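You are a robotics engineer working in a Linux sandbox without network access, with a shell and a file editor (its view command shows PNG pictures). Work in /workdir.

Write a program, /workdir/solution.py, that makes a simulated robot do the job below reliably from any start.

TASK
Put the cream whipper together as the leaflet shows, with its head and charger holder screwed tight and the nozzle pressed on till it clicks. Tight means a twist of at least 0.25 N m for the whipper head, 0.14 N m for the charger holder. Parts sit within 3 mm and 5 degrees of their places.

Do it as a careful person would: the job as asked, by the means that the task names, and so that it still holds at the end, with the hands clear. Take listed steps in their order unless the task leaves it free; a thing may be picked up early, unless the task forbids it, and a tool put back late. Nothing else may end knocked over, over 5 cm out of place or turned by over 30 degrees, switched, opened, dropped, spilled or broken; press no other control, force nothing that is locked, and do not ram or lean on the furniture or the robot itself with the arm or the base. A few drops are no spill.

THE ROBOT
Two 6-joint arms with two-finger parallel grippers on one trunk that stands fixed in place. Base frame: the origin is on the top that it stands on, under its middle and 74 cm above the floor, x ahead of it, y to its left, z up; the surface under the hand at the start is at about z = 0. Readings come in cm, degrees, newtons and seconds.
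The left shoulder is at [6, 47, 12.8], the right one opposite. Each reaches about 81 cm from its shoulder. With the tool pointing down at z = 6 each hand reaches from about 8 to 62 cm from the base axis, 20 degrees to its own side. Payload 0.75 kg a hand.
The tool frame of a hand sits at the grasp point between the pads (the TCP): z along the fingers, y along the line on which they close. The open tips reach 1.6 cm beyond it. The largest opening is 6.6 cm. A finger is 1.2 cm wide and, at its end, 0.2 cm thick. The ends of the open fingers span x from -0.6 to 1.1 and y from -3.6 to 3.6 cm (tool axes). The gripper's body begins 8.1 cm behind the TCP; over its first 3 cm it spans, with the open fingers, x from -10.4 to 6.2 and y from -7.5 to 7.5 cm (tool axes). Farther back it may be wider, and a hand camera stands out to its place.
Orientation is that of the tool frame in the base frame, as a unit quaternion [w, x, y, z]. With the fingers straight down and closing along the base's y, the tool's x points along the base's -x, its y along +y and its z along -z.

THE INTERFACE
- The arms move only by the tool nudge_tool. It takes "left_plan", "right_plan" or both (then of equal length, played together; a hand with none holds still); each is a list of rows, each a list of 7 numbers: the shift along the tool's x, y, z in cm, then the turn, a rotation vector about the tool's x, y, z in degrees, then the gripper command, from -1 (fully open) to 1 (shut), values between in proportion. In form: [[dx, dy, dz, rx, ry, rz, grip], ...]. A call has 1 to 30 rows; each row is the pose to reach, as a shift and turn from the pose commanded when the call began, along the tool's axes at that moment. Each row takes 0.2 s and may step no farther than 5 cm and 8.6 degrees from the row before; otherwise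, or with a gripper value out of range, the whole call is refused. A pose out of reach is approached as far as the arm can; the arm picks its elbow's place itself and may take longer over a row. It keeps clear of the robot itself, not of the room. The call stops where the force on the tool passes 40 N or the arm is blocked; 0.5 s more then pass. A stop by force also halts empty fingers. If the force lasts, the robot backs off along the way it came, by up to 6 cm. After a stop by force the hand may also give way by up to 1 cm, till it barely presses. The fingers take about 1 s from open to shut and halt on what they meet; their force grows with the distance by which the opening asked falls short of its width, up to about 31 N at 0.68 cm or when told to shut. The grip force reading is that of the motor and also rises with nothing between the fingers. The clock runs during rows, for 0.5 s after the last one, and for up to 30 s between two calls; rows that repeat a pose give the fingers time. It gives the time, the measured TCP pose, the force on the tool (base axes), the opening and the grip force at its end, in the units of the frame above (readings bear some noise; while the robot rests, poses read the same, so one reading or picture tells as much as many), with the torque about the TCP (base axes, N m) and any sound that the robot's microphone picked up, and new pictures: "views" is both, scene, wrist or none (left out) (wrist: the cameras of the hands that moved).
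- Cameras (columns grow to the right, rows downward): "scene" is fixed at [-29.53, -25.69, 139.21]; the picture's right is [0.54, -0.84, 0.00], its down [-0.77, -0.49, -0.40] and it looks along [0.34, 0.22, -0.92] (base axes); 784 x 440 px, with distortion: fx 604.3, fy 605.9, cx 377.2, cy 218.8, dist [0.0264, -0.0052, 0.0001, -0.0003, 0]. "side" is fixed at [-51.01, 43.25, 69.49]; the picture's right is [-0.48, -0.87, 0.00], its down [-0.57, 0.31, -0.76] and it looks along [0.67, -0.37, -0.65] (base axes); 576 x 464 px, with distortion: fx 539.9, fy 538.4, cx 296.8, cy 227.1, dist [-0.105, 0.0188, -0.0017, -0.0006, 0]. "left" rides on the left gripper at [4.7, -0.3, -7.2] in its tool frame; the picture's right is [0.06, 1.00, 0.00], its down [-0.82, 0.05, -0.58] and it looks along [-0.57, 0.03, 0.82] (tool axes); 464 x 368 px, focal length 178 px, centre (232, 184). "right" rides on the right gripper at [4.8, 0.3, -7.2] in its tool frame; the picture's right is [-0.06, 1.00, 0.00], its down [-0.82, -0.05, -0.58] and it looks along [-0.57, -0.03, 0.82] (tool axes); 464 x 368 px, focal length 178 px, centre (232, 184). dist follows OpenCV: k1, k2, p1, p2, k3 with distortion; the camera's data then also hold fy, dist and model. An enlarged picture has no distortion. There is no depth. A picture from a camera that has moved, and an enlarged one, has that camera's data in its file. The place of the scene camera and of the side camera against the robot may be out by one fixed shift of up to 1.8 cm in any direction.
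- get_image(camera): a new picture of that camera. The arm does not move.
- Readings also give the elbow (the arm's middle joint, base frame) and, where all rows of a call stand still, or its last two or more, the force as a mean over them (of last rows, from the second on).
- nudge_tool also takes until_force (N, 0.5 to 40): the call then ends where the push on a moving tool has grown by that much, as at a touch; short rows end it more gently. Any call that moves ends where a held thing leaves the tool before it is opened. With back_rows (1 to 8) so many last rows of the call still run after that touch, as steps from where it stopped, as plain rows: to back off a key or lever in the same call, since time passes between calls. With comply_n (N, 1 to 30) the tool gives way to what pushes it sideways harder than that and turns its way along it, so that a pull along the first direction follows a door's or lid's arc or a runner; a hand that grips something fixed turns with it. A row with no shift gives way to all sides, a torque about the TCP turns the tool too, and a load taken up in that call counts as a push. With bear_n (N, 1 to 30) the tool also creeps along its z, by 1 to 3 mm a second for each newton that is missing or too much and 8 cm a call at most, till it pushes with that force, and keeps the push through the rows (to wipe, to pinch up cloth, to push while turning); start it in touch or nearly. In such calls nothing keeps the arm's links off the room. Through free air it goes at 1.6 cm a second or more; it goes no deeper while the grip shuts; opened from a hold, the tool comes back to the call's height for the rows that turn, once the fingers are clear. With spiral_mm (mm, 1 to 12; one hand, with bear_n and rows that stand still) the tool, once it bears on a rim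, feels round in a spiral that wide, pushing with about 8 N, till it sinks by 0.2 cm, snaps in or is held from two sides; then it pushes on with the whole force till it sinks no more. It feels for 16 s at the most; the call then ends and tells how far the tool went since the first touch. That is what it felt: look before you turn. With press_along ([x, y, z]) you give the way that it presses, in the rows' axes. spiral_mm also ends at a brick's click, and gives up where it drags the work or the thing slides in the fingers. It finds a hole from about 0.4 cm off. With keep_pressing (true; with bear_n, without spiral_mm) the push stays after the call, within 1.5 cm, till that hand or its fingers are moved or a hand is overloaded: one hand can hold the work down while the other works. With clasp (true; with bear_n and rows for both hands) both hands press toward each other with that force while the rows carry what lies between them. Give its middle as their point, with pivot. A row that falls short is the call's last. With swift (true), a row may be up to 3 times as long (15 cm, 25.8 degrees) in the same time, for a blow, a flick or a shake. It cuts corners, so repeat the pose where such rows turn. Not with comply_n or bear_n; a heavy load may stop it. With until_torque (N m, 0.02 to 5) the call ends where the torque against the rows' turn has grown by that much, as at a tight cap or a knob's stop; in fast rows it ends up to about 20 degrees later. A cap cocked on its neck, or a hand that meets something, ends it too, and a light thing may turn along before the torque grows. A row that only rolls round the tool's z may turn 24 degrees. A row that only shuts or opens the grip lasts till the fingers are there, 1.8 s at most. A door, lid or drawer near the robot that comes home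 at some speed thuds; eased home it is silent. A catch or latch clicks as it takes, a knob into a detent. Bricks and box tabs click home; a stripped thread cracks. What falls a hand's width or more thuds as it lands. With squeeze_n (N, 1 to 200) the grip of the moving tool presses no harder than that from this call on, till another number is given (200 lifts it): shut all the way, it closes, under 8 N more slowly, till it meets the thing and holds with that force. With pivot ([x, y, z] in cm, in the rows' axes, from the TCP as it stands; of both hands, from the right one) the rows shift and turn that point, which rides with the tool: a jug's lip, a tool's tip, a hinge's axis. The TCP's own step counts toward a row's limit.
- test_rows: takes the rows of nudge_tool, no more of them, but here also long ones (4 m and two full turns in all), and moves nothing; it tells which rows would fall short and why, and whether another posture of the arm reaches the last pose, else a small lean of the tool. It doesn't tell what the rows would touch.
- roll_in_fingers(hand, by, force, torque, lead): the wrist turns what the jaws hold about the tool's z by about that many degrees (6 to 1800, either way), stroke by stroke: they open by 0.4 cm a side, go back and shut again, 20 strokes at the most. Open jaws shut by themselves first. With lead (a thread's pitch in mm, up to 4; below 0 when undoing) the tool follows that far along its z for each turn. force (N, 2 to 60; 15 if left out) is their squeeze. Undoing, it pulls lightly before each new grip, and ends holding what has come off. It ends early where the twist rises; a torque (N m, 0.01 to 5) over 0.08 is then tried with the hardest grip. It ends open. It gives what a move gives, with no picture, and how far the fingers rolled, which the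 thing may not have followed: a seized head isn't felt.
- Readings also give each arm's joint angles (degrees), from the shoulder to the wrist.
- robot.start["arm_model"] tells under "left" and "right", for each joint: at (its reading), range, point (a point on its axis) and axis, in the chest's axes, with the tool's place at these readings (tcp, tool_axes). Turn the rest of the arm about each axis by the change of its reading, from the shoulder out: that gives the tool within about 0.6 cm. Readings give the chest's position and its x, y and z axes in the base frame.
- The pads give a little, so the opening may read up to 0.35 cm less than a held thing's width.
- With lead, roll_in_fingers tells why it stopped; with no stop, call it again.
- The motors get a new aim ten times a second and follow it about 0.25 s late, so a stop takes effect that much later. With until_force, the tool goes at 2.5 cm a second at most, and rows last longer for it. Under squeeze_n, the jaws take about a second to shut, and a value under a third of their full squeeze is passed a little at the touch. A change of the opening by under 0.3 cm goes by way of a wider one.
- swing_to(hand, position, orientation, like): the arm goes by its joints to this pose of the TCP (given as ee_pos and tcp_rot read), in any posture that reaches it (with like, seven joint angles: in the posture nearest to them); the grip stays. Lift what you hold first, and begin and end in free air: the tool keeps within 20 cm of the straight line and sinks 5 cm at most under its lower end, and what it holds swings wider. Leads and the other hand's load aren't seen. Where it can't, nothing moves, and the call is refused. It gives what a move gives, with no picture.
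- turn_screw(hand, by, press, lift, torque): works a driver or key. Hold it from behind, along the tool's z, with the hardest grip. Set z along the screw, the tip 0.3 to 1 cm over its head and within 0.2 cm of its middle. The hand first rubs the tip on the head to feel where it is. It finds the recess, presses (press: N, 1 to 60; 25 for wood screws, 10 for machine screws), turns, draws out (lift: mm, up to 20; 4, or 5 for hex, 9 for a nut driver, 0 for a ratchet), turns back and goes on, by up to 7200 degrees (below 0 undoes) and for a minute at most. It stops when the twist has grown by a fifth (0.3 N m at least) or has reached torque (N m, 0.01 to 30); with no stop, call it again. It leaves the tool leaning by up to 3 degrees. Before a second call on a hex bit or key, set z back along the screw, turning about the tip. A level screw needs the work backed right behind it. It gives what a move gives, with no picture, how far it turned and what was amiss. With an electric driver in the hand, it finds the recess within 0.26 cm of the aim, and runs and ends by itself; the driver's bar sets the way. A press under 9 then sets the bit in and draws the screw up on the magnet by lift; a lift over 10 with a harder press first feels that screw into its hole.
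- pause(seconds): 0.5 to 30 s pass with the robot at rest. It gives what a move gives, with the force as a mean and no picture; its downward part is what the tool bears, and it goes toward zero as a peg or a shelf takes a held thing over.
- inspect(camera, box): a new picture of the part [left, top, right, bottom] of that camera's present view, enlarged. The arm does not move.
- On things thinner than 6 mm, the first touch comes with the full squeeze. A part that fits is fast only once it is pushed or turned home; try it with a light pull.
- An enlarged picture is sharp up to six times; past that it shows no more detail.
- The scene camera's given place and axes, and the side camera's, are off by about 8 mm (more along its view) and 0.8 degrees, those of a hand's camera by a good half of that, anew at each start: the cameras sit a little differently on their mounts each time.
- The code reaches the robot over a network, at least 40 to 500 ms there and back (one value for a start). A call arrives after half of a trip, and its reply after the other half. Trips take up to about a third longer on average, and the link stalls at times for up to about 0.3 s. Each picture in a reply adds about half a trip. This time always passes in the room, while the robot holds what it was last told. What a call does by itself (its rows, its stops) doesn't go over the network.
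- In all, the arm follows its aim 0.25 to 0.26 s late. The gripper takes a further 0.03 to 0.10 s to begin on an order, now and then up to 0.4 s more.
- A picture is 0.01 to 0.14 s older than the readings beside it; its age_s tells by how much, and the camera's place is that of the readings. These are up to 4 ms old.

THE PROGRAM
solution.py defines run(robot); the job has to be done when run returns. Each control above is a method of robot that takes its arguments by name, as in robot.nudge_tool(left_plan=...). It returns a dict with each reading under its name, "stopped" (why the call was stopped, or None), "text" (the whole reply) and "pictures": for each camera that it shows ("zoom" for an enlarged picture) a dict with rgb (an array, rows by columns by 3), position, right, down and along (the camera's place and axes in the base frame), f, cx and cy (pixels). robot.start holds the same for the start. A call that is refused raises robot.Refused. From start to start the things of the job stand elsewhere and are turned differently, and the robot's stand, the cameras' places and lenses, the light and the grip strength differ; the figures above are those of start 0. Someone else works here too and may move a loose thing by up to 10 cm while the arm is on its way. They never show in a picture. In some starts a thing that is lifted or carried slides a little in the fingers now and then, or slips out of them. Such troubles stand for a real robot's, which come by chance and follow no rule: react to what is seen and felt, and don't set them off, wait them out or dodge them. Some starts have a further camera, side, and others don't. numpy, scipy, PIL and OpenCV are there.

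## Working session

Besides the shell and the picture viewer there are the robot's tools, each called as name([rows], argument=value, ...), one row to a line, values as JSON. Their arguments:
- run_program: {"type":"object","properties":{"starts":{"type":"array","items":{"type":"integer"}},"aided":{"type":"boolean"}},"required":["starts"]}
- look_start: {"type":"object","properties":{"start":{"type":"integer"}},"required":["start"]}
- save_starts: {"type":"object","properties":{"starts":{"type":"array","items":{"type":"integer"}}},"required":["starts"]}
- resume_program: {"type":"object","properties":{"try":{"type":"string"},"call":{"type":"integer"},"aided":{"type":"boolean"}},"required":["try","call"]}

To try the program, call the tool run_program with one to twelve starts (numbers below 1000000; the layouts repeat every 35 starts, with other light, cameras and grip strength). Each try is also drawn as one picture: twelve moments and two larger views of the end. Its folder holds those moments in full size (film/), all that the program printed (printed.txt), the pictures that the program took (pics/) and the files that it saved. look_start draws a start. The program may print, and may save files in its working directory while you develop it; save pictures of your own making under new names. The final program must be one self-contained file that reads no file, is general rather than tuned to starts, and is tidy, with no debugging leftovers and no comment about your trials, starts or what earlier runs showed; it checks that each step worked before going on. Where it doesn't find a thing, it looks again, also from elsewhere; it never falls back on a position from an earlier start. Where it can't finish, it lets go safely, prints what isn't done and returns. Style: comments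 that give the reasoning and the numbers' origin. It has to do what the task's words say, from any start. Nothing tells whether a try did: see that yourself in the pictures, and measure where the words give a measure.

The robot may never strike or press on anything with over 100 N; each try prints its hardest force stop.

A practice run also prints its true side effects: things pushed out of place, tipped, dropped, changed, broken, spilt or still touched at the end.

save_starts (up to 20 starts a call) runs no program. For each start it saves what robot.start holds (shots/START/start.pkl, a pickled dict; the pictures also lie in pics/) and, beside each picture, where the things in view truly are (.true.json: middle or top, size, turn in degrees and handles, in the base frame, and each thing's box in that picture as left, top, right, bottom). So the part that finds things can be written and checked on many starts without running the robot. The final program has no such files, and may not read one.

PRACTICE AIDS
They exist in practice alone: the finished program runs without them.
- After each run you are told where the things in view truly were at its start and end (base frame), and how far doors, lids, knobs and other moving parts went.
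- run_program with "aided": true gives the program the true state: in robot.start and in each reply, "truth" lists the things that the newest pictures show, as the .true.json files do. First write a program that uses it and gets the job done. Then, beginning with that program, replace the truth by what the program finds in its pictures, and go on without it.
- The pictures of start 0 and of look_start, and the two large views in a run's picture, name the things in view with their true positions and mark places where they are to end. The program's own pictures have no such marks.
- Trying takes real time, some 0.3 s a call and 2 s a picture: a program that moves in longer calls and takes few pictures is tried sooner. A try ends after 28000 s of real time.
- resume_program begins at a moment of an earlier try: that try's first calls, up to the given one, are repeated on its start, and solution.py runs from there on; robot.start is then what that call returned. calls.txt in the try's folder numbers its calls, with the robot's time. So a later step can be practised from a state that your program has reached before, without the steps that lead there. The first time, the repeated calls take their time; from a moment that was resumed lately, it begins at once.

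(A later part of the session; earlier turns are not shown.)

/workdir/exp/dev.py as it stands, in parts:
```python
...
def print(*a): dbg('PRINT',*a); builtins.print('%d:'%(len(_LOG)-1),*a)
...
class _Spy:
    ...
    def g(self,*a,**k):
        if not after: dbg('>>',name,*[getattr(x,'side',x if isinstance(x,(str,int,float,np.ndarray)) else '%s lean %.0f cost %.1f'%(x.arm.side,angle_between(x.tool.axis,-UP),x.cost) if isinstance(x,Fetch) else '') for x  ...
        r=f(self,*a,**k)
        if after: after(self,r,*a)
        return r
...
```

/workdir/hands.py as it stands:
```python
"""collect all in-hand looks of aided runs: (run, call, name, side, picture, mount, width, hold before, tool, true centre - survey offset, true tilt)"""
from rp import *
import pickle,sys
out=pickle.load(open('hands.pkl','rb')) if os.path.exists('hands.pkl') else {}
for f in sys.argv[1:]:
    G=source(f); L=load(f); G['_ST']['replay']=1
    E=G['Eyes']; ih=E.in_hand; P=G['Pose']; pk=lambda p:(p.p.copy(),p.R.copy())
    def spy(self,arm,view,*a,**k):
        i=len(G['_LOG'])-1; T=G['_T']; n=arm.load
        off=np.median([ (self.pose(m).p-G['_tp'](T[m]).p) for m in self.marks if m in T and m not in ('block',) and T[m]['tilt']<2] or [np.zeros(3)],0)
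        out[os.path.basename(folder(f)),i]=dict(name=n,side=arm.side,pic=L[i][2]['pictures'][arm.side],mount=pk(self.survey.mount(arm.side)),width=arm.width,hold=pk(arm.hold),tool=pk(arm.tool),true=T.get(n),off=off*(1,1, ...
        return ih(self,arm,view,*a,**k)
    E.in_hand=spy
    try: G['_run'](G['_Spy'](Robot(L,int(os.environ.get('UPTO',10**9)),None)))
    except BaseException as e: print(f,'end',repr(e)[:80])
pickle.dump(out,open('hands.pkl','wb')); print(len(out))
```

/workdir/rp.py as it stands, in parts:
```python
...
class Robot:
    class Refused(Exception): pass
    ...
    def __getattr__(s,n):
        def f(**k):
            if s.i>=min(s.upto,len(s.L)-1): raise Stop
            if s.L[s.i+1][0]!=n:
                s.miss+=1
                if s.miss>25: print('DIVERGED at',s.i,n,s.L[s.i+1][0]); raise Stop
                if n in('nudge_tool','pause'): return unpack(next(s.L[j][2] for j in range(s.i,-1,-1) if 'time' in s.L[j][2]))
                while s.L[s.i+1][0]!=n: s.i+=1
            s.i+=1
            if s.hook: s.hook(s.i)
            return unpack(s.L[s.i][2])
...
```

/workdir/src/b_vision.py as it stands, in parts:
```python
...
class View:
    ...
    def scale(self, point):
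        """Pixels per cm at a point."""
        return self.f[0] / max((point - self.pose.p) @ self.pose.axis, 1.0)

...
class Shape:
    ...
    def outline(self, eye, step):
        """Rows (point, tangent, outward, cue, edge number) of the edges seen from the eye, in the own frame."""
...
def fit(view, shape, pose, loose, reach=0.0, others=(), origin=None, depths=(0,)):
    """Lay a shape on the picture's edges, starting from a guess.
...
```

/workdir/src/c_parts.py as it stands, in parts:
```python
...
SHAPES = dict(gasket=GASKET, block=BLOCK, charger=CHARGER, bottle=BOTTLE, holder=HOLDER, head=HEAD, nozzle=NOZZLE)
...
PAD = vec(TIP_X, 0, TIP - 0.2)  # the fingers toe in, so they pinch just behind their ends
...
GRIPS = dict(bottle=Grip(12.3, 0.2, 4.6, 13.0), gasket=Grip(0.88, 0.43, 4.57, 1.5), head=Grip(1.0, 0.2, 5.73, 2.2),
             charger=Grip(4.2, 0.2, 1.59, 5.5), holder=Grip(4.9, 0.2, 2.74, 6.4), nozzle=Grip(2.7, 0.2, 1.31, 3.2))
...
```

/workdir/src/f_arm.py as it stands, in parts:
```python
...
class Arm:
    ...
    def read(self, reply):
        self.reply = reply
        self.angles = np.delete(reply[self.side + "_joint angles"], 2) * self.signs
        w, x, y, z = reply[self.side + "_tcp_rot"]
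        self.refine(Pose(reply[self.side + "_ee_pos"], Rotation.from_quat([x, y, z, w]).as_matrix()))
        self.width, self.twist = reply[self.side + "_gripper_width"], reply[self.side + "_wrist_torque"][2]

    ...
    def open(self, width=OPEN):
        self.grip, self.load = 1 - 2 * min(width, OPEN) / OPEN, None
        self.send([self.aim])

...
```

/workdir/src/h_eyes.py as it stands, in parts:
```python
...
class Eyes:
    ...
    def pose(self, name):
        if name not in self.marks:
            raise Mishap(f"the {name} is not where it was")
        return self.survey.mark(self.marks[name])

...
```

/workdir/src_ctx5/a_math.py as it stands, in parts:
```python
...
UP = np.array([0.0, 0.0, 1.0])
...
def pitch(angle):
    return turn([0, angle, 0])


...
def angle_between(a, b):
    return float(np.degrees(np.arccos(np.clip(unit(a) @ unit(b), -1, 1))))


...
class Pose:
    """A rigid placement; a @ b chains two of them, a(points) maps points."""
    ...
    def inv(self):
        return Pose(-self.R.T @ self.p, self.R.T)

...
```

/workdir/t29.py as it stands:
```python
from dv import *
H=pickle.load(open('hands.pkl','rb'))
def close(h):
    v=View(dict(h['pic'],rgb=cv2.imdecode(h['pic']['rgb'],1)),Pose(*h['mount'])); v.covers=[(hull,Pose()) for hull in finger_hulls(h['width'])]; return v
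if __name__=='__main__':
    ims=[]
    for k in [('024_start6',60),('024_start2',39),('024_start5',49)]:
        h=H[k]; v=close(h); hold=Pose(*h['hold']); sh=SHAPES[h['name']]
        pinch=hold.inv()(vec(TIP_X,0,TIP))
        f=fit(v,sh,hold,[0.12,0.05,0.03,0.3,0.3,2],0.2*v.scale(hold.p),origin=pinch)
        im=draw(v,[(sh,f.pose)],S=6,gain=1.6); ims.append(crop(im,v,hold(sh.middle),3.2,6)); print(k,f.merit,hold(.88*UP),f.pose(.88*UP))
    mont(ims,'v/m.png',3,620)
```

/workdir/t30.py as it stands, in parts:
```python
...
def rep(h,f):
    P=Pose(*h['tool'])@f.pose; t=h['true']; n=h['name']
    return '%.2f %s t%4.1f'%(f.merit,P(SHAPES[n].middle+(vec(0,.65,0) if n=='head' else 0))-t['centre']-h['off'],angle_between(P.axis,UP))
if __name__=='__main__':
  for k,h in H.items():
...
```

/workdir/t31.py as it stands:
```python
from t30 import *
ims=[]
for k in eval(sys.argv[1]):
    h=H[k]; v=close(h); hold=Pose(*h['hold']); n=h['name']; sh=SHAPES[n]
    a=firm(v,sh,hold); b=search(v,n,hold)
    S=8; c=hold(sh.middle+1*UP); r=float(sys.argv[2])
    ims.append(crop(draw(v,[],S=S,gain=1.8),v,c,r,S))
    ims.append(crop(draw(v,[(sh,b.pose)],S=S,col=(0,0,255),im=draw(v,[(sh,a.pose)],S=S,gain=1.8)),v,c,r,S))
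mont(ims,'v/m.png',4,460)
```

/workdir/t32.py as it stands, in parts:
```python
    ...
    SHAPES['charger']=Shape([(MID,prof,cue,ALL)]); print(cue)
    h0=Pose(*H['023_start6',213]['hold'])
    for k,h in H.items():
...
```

View /workdir/runs/026_start5/film.png

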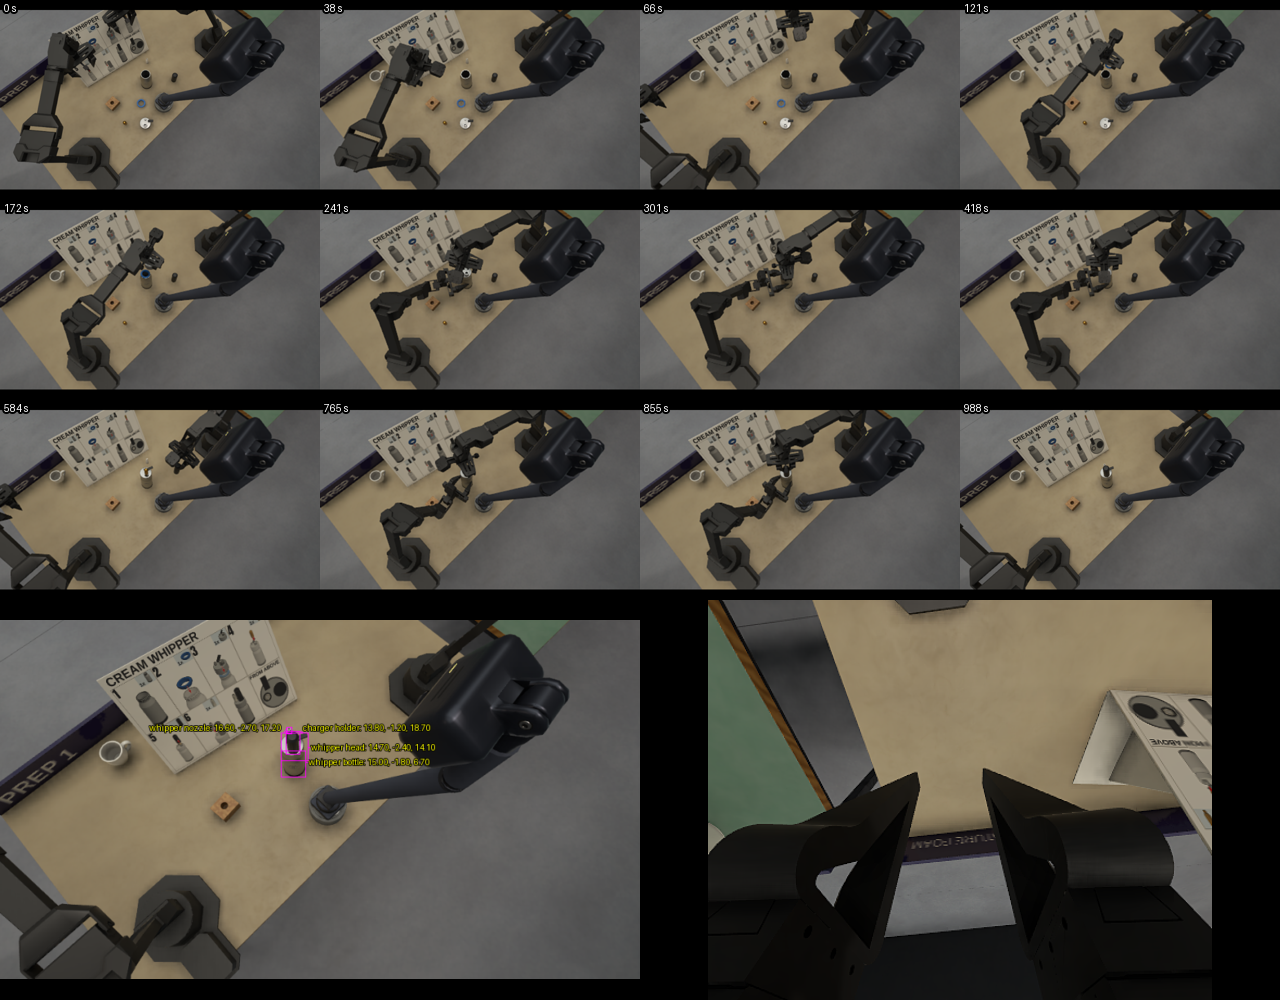

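```bash
cd /workdir; python3 hands.py 026_start6 026_start12 026_start2 026_start5 | grep -v "^[0-9]*:" | tail -5; python3 t30.py 026 | cut -c1-150; python3 t31.py "[k for k in H if k[0].startswith('026') and H[k]['name']=='charger'][:12]" 2.6; python3 - <<'EOF'
import cv2
im=cv2.imread('/workdir/v/m.png'); print(im.shape); cv2.imwrite('/workdir/v/m.png',cv2.resize(im,None,fx=.62,fy=.62,interpolation=cv2.INTER_AREA))
EOF
```

```text
026_start6 end KeyError('right')
92
026 6 30 bott true t0 | firm 0.71 [ 0.08 -0.02 -0.04] t 0.2 | loose 0.71 [ 0.08 -0.02 -0.04] t 0.1 slide -0.00 sw 0 0.2s
026 6 33 bott true t0 | firm 0.68 [ 0.05  0.06 -0.09] t 0.1 | loose 0.68 [ 0.05  0.07 -0.1 ] t 0.1 slide 0.01 sw 0 0.2s
026 6 52 gask true t0 | firm 0.72 [ 0.    0.09 -0.1 ] t 0.2 | loose 0.77 [ 0.03  0.15 -0.24] t 2.1 slide 0.14 sw 2 0.1s
026 6 55 gask true t1 | firm 0.56 [ 0.16  0.15 -0.08] t 0.8 | loose 0.63 [ 0.21  0.22 -0.3 ] t 5.4 slide 0.21 sw 5 0.1s
026 6 57 gask true t1 | firm 0.60 [ 0.11  0.08 -0.19] t 0.6 | loose 0.67 [ 0.16  0.14 -0.39] t 4.9 slide 0.20 sw 5 0.1s
026 6 90 head true t0 | firm 0.54 [ 0.   -0.07  0.03] t 0.3 | loose 0.57 [-0.   -0.07  0.04] t 1.0 slide -0.02 sw 1 0.5s
026 6 94 head true t1 | firm 0.63 [ 0.13  0.05 -0.03] t 1.0 | loose 0.64 [ 0.13  0.06 -0.03] t 1.3 slide -0.00 sw 0 0.6s
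026 6 96 head true t0 | firm 0.64 [ 0.12  0.04 -0.  ] t 0.4 | loose 0.65 [ 0.12  0.04 -0.01] t 0.6 slide 0.00 sw 0 0.6s
026 12 33 bott true t0 | firm 0.58 [ 0.05 -0.    0.03] t 0.6 | loose 0.58 [ 0.05 -0.02  0.01] t 0.6 slide 0.02 sw 0 0.3s
026 12 37 bott true t0 | firm 0.57 [-0.02 -0.13  0.01] t 0.6 | loose 0.57 [-0.02 -0.14 -0.  ] t 0.7 slide 0.02 sw 0 0.3s
026 12 57 gask true t0 | firm 0.55 [ 0.01  0.03 -0.04] t 1.4 | loose 0.69 [ 0.09 -0.2  -0.2 ] t 3.2 slide 0.16 sw 2 0.1s
026 12 62 gask true t1 | firm 0.59 [ 0.01 -0.03  0.03] t 1.5 | loose 0.63 [ 0.09 -0.23 -0.11] t 2.1 slide 0.14 sw 2 0.1s
026 12 65 gask true t2 | firm 0.60 [ 0.03 -0.11 -0.02] t 0.5 | loose 0.64 [ 0.1  -0.28 -0.14] t 1.3 slide 0.12 sw 2 0.1s
026 12 96 head true t1 | firm 0.47 [ 0.03 -0.02  0.01] t 0.9 | loose 0.50 [ 0.02 -0.01  0.03] t 1.5 slide -0.03 sw 1 0.6s
026 12 100 head true t0 | firm 0.52 [ 0.03  0.01 -0.03] t 0.9 | loose 0.54 [ 0.02  0.01 -0.02] t 1.3 slide -0.02 sw 0 0.6s
026 12 103 head true t1 | firm 0.51 [ 0.01 -0.09 -0.01] t 0.3 | loose 0.51 [ 0.01 -0.08 -0.  ] t 0.5 slide -0.01 sw 0 0.6s
026 12 261 char true t0 | firm 0.18 [ 0.16 -0.39  1.37] t 0.8 | loose 0.53 [-0.   -0.11 -0.06] t 0.9 slide 1.42 sw 0 0.2s
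026 2 33 bott true t1 | firm 0.42 [ 0.11  0.02 -0.07] t 0.5 | loose 0.43 [ 0.07 -0.04 -0.1 ] t 0.3 slide 0.02 sw 1 0.3s
026 2 37 bott true t1 | firm 0.63 [0.02 0.08 0.03] t 0.7 | loose 0.63 [0.02 0.08 0.04] t 0.7 slide -0.02 sw 0 0.3s
026 2 61 gask true t0 | firm 0.91 [ 0.08  0.02 -0.15] t 0.5 | loose 0.92 [ 0.08  0.02 -0.15] t 0.5 slide 0.00 sw 0 0.2s
026 2 64 gask true t1 | firm 0.77 [-0.07 -0.06 -0.1 ] t 0.7 | loose 0.83 [-0.05 -0.1  -0.21] t 3.8 slide 0.11 sw 3 0.2s
026 2 67 gask true t0 | firm 0.79 [ 0.02 -0.03 -0.08] t 0.2 | loose 0.84 [ 0.03 -0.06 -0.17] t 2.4 slide 0.09 sw 3 0.2s
026 2 90 head true t1 | firm 0.45 [ 0.11 -0.05  0.06] t 0.4 | loose 0.47 [ 0.1  -0.02  0.11] t 0.1 slide -0.05 sw 0 0.7s
026 2 93 head true t1 | firm 0.54 [-0.01 -0.04 -0.  ] t 0.8 | loose 0.55 [-0.02 -0.03  0.01] t 0.7 slide -0.01 sw 0 0.6s
026 2 95 head true t1 | firm 0.54 [ 0.01 -0.03 -0.03] t 0.2 | loose 0.54 [ 0.01 -0.03 -0.03] t 0.2 slide 0.00 sw 0 0.8s
026 2 253 char true t0 | firm 0.72 [ 0.11 -0.02 -0.01] t 0.5 | loose 0.70 [0.1  0.   0.02] t 0.3 slide -0.03 sw 0 0.3s
026 2 256 char true t1 | firm 0.74 [-0.06  0.06  0.11] t 0.9 | loose 0.74 [-0.05  0.04  0.08] t 1.1 slide 0.03 sw 0 0.2s
026 2 258 char true t0 | firm 0.74 [0.01 0.05 0.12] t 0.3 | loose 0.75 [0.01 0.03 0.09] t 0.2 slide 0.03 sw 0 0.2s
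026 2 281 hold true t1 | firm 0.60 [ 0.17 -0.05 -0.04] t 0.7 | loose 0.64 [ 0.13 -0.05  0.03] t 1.3 slide -0.07 sw 1 0.2s
026 2 286 hold true t0 | firm 0.70 [-0.03 -0.12  0.06] t 0.4 | loose 0.72 [-0.04 -0.1   0.11] t 0.9 slide -0.05 sw 0 0.2s
026 2 289 hold true t1 | firm 0.70 [-0.02 -0.07 -0.01] t 0.3 | loose 0.72 [-0.03 -0.05  0.03] t 0.1 slide -0.04 sw 0 0.2s
026 2 408 nozz true t0 | firm 0.45 [ 0.01 -0.05 -0.  ] t 0.3 | loose 0.50 [ 0.04 -0.26 -0.29] t 2.0 slide 0.28 sw 2 0.2s
026 2 411 nozz true t1 | firm 0.34 [-0.05  0.01  0.02] t 0.8 | loose 0.36 [ 0.02 -0.02  0.1 ] t 4.2 slide -0.09 sw 5 0.2s
026 2 413 nozz true t0 | firm 0.37 [-0.05  0.06 -0.06] t 0.2 | loose 0.40 [-0.24  0.18  0.1 ] t 1.2 slide -0.16 sw 1 0.2s
026 5 32 gask true t0 | firm 0.67 [-0.   -0.08 -0.05] t 0.2 | loose 0.76 [-0.   -0.21 -0.23] t 1.8 slide 0.18 sw 2 0.1s
026 5 35 gask true t0 | firm 0.61 [-0.06 -0.13 -0.11] t 0.6 | loose 0.66 [-0.02 -0.26 -0.31] t 2.8 slide 0.19 sw 3 0.1s
026 5 39 gask true t0 | firm 0.62 [-0.04 -0.11 -0.21] t 0.3 | loose 0.65 [-0.01 -0.21 -0.34] t 2.6 slide 0.14 sw 2 0.1s
026 5 61 head true t0 | firm 0.41 [-0.08  0.01  0.07] t 0.0 | loose 0.42 [-0.08  0.02  0.09] t 0.1 slide -0.02 sw 0 0.6s
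026 5 65 head true t1 | firm 0.45 [-0.05 -0.01  0.07] t 0.4 | loose 0.46 [-0.06  0.    0.11] t 0.8 slide -0.03 sw 1 0.6s
026 5 69 head true t1 | firm 0.44 [-0.06 -0.02  0.02] t 0.2 | loose 0.44 [-0.06 -0.02  0.02] t 0.3 slide 0.00 sw 0 0.8s
026 5 240 char true t0 | firm 0.57 [-0.04  0.03  0.01] t 0.3 | loose 0.65 [-0.05 -0.56 -3.  ] t17.7 slide 3.06 sw 18 0.2s
026 5 244 char true t1 | firm 0.43 [-0.09  0.03  0.01] t 0.3 | loose 0.44 [-0.03 -0.03 -1.18] t 8.1 slide 1.20 sw 8 0.3s
026 5 247 char true t0 | firm 0.42 [-0.07  0.08  0.01] t 0.2 | loose 0.40 [ 0.32 -0.21 -1.99] t10.8 slide 2.02 sw 11 0.2s
026 5 274 hold true t0 | firm 0.63 [-0.13  0.14 -0.03] t 0.3 | loose 0.63 [-0.13  0.11 -0.01] t 0.5 slide -0.02 sw 0 0.2s
026 5 278 hold true t0 | firm 0.64 [ 0.09  0.19 -0.1 ] t 0.2 | loose 0.64 [ 0.08  0.17 -0.09] t 0.4 slide -0.00 sw 0 0.2s
026 5 281 hold true t0 | firm 0.63 [ 0.07  0.19 -0.19] t 0.3 | loose 0.64 [ 0.06  0.14 -0.15] t 0.5 slide -0.03 sw 1 0.2s
026 5 448 nozz true t0 | firm 0.37 [-0.11 -0.09  0.02] t 0.3 | loose 0.34 [ 0.02 -0.04 -0.59] t 2.4 slide 0.62 sw 2 0.3s
026 5 451 nozz true t1 | firm 0.47 [ 0.02 -0.02 -0.02] t 0.3 | loose 0.51 [ 0.01 -0.08 -0.92] t 5.7 slide 0.91 sw 6 0.3s
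026 5 453 nozz true t0 | firm 0.55 [0.05 0.07 0.04] t 0.3 | loose 0.61 [ 0.09  0.01 -0.33] t 0.5 slide 0.37 sw 1 0.3s
(1840, 1840, 3)
```

View /workdir/v/m.png

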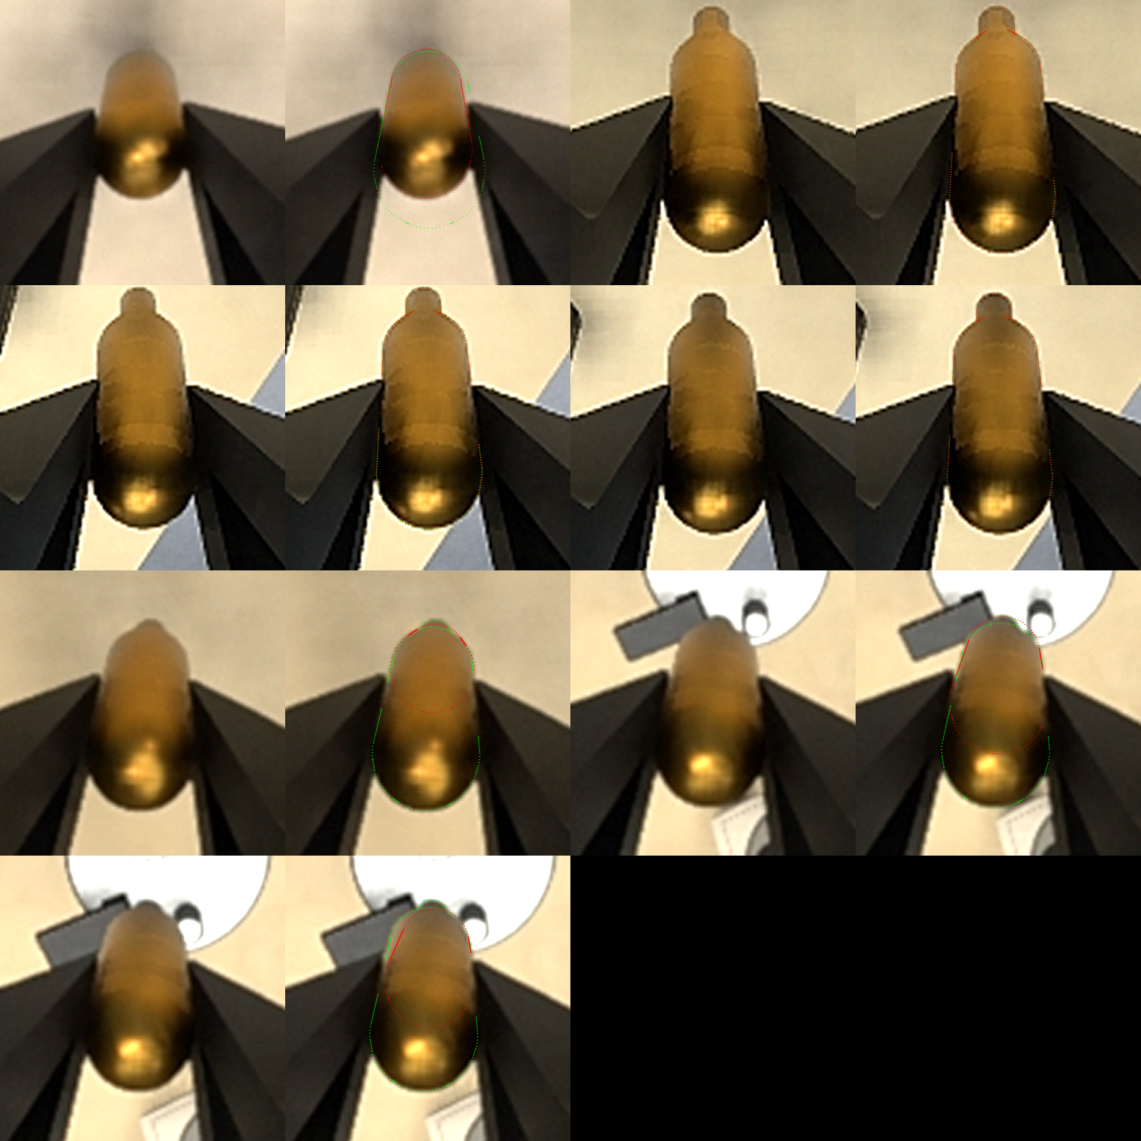

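```bash
cd /workdir; python3 - <<'EOF'
s=open('rp.py').read()
s=s.replace("""            if s.L[s.i+1][0]!=n:
""","""            if n=='swing_to' and s.L[s.i+1][0]!=n: raise s.Refused('refused')
            if s.L[s.i+1][0]!=n:
""")
open('rp.py','w').write(s)
EOF
UPTO=280 python3 hands.py 026_start6 | tail -1; cat > t34.py <<'EOF'
from t29 import *
from t30 import rep
def all_round(f):
    if f.merit==0: return 0
    d=f.outline.normal[:,1]
    return np.prod([max(f.trust[g].mean(),0.02) if g.any() else .3 for g in (d<-.6,abs(d)<=.6,d>.6)])**(1/3)
def firm(v,sh,hold):
    return fit(v,sh,hold,[0.12,0.05,0.03,0.3,0.3,2],0.2*v.scale(hold(sh.middle)),origin=hold.inv()(PAD))
def search(v,name,hold):
    sh=SHAPES[name]; F=[]
    for slide in np.arange(0,sh.height-hold.inv()(PAD)[2]+.1,0.45):
        for sw in range(-24,25,12):
            p=Pose(PAD,pitch(sw))@Pose(-PAD)@hold@Pose((0,0,-slide))
            F.append(fit(v,sh,p,[0.15,0.05,0.25,0.5,5,4],0.3*v.scale(p(sh.middle)),origin=p.inv()(PAD)))
    return max(F,key=all_round)
if __name__=='__main__':
  for k,h in H.items():
    if len(sys.argv)>1 and not any(a in k[0] or a==h['name'] for a in sys.argv[1:]): continue
    v=close(h); hold=Pose(*h['hold']); n=h['name']; sh=SHAPES[n]
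    if k[0].startswith('023') and n=='charger': hold=Pose(*H['023_start6',213]['hold'])
    a=firm(v,sh,hold); t=time.process_time(); b=search(v,n,hold); t=time.process_time()-t
    P=GRIPS[n].height*UP
    print(k[0][:3],k[0][9:],k[1],n[:4],'t%d'%h['true']['tilt'],'| %.2f'%all_round(a),rep(h,a),'| %.2f'%all_round(b),rep(h,b),'sl %.2f sw %.0f'%((a.pose(P)-b.pose(P))@a.pose.axis,angle_between(a.pose.axis,b.pose.axis)),'%.1fs'%t)
EOF
python3 t34.py charger nozzle holder 024_start5
```

```text
95
024 5 49 gask t1 | 0.52 0.52 [-0.01  0.01 -0.08] t 1.0 | 0.57 0.56 [-0.01  0.   -0.09] t 2.2 sl 0.01 sw 1 0.3s
024 5 52 gask t1 | 0.61 0.58 [-0.1  -0.12 -0.09] t 0.8 | 0.66 0.64 [-0.08 -0.25 -0.25] t 2.5 sl 0.16 sw 2 0.3s
024 5 54 gask t0 | 0.63 0.59 [ 0.   -0.14 -0.2 ] t 0.2 | 0.64 0.62 [ 0.02 -0.24 -0.31] t 1.4 sl 0.11 sw 2 0.2s
024 5 78 head t0 | 0.06 0.08 [-0.04  0.08  1.96] t 0.5 | 0.52 0.55 [-0.09  0.03  0.04] t 0.6 sl 1.92 sw 0 2.4s
024 5 83 head t11 | 0.07 0.09 [-0.02 -0.22  2.33] t 0.9 | 0.40 0.41 [-0.06 -0.1  -0.03] t 9.4 sl 2.26 sw 9 2.6s
024 5 87 head t10 | 0.10 0.11 [-0.08 -0.17  2.35] t 1.0 | 0.41 0.42 [-0.13 -0.1  -0.01] t 8.6 sl 2.25 sw 9 2.5s
024 5 91 head t10 | 0.10 0.10 [-0.01 -0.13  2.37] t 1.0 | 0.41 0.43 [-0.06 -0.05  0.01] t 8.7 sl 2.25 sw 9 2.4s
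024 5 95 head t10 | 0.10 0.10 [-0.05 -0.11  2.34] t 1.0 | 0.41 0.42 [-0.09 -0.01 -0.03] t 9.0 sl 2.26 sw 10 2.5s
023 6 213 char t0 | 0.73 0.68 [-0.21  0.22 -0.03] t 0.0 | 0.74 0.69 [-0.21  0.2   0.01] t 0.1 sl -0.04 sw 0 0.5s
023 6 216 char t0 | 0.54 0.50 [ 0.01  0.26 -0.09] t 0.1 | 0.55 0.50 [-0.01  0.23 -0.02] t 0.1 sl -0.07 sw 0 0.5s
023 6 219 char t0 | 0.59 0.53 [ 0.16  0.11 -0.02] t 0.4 | 0.60 0.53 [0.14 0.08 0.04] t 0.3 sl -0.06 sw 0 0.5s
023 6 227 char t6 | 0.12 0.25 [ 0.09  0.06 -0.23] t 1.2 | 0.63 0.56 [ 0.14  0.08 -0.02] t 6.3 sl -0.21 sw 5 0.5s
023 6 229 char t3 | 0.13 0.25 [ 0.12  0.05 -0.21] t 2.4 | 0.63 0.57 [0.15 0.04 0.01] t 2.9 sl -0.21 sw 5 0.5s
023 6 242 char t9 | 0.18 0.27 [ 0.04 -0.02 -0.39] t 5.3 | 0.61 0.56 [ 0.16  0.08 -0.09] t 9.4 sl -0.25 sw 15 0.5s
023 6 244 char t7 | 0.19 0.28 [ 0.07  0.01 -0.37] t 6.6 | 0.63 0.58 [ 0.17  0.1  -0.08] t 8.0 sl -0.25 sw 15 0.5s
023 6 251 char t13 | 0.07 0.22 [ 0.16  0.13 -0.35] t 6.6 | 0.63 0.59 [ 0.23  0.18 -0.03] t14.2 sl -0.25 sw 21 0.5s
023 6 253 char t14 | 0.09 0.25 [ 0.01  0.06 -0.41] t 5.5 | 0.71 0.65 [ 0.13  0.14 -0.02] t14.7 sl -0.31 sw 20 0.5s
026 12 261 char t0 | 0.10 0.18 [ 0.16 -0.39  1.37] t 0.8 | 0.56 0.54 [ 0.02 -0.14  0.07] t 0.4 sl 1.30 sw 1 0.5s
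026 2 253 char t0 | 0.72 0.72 [ 0.11 -0.02 -0.01] t 0.5 | 0.71 0.71 [ 0.1  -0.01  0.01] t 0.4 sl -0.01 sw 0 0.6s
026 2 256 char t1 | 0.77 0.74 [-0.06  0.06  0.11] t 0.9 | 0.79 0.76 [-0.05  0.03  0.07] t 0.9 sl 0.04 sw 0 0.6s
026 2 258 char t0 | 0.77 0.74 [0.01 0.05 0.12] t 0.3 | 0.79 0.76 [0.02 0.02 0.08] t 0.1 sl 0.03 sw 0 0.6s
026 2 281 hold t1 | 0.60 0.60 [ 0.17 -0.05 -0.04] t 0.7 | 0.67 0.64 [ 0.12 -0.05  0.04] t 1.4 sl -0.08 sw 1 0.6s
026 2 286 hold t0 | 0.73 0.70 [-0.03 -0.12  0.06] t 0.4 | 0.77 0.73 [-0.04 -0.1   0.11] t 0.9 sl -0.05 sw 0 0.5s
026 2 289 hold t1 | 0.73 0.70 [-0.02 -0.07 -0.01] t 0.3 | 0.76 0.72 [-0.03 -0.05  0.03] t 0.1 sl -0.04 sw 0 0.6s
026 2 408 nozz t0 | 0.45 0.45 [ 0.01 -0.05 -0.  ] t 0.3 | 0.47 0.48 [ 0.03 -0.19 -0.19] t 1.2 sl 0.18 sw 1 0.5s
026 2 411 nozz t1 | 0.36 0.34 [-0.05  0.01  0.02] t 0.8 | 0.38 0.35 [-0.26  0.05  0.16] t 2.3 sl -0.14 sw 2 0.5s
026 2 413 nozz t0 | 0.39 0.37 [-0.05  0.06 -0.06] t 0.2 | 0.44 0.39 [-0.19  0.14  0.05] t 1.1 sl -0.11 sw 1 0.5s
026 5 240 char t0 | 0.64 0.57 [-0.04  0.03  0.01] t 0.3 | 0.65 0.58 [-0.04 -0.04 -0.11] t 0.6 sl 0.13 sw 1 0.5s
026 5 244 char t1 | 0.44 0.43 [-0.09  0.03  0.01] t 0.3 | 0.44 0.44 [-0.1   0.04  0.04] t 0.1 sl -0.03 sw 0 0.5s
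026 5 247 char t0 | 0.45 0.42 [-0.07  0.08  0.01] t 0.2 | 0.46 0.43 [ 0.07 -0.04 -0.29] t 1.5 sl 0.31 sw 1 0.6s
026 5 274 hold t0 | 0.60 0.63 [-0.13  0.14 -0.03] t 0.3 | 0.61 0.64 [-0.12  0.22 -0.1 ] t 1.3 sl 0.07 sw 1 0.7s
026 5 278 hold t0 | 0.62 0.64 [ 0.09  0.19 -0.1 ] t 0.2 | 0.63 0.65 [ 0.12  0.26 -0.17] t 1.1 sl 0.07 sw 1 0.6s
026 5 281 hold t0 | 0.61 0.63 [ 0.07  0.19 -0.19] t 0.3 | 0.62 0.65 [ 0.11  0.27 -0.26] t 1.5 sl 0.07 sw 1 0.6s
026 5 448 nozz t0 | 0.28 0.37 [-0.11 -0.09  0.02] t 0.3 | 0.29 0.32 [ 0.11 -0.01 -1.04] t 3.8 sl 1.06 sw 4 0.4s
026 5 451 nozz t1 | 0.35 0.47 [ 0.02 -0.02 -0.02] t 0.3 | 0.49 0.51 [ 0.   -0.08 -0.91] t 5.6 sl 0.89 sw 6 0.5s
026 5 453 nozz t0 | 0.46 0.55 [0.05 0.07 0.04] t 0.3 | 0.51 0.60 [ 0.14 -0.08 -0.81] t 1.4 sl 0.86 sw 2 0.5s
026 6 270 char t1 | 0.63 0.59 [-0.1  -0.1   0.01] t 1.2 | 0.65 0.60 [-0.1  -0.06 -0.07] t 1.9 sl 0.08 sw 1 0.7s
026 6 274 char t1 | 0.54 0.49 [ 0.1  -0.02 -0.07] t 0.8 | 0.54 0.49 [ 0.14  0.02 -0.17] t 0.3 sl 0.10 sw 1 0.6s
026 6 278 char t17 | 0.23 0.68 [-0.17 -0.34 -2.51] t 1.2 | 0.29 0.23 [ 0.37  0.54 -2.62] t26.9 sl 0.22 sw 27 0.1s
```

```bash
cd /workdir; ls; wc -l src/*.py; cat mk.sh
```

```text
__pycache__
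cal6.pkl
cams.pkl
dt.sh
dv.py
exp
hands.pkl
hands.py
mk.sh
mont.py
pics
rp.py
runs
shots
solution.py
src
src_ctx5
start0
t1.py
t10.py
t11.py
t12.py
t13.py
t14.py
t15.py
t16.py
t17.py
t18.py
t19.py
t2.py
t20.py
t21.py
t22.py
t23.py
t24.py
t25.py
t26.py
t27.py
t28.py
t29.py
t3.py
t30.py
t31.py
t32.py
t33.py
t34.py
t4.py
t5.py
t6.py
t7.py
t8.py
t9.py
tr.py
v
    90 src/a_math.py
   371 src/b_vision.py
   139 src/c_parts.py
    47 src/d_kin.py
   134 src/e_survey.py
   268 src/f_arm.py
    73 src/g_find.py
   259 src/h_eyes.py
   219 src/i_plan.py
   392 src/j_job.py
    21 src/z_run.py
  2013 total
#!/bin/bash
# ./mk.sh = final program; ./mk.sh exp/dev.py [more] = with development wrapper (log.pkl, dev.txt in the run's folder)
cd /workdir
cat src/[a-z]_*.py "$@" > solution.py && python3 -m py_compile solution.py
```

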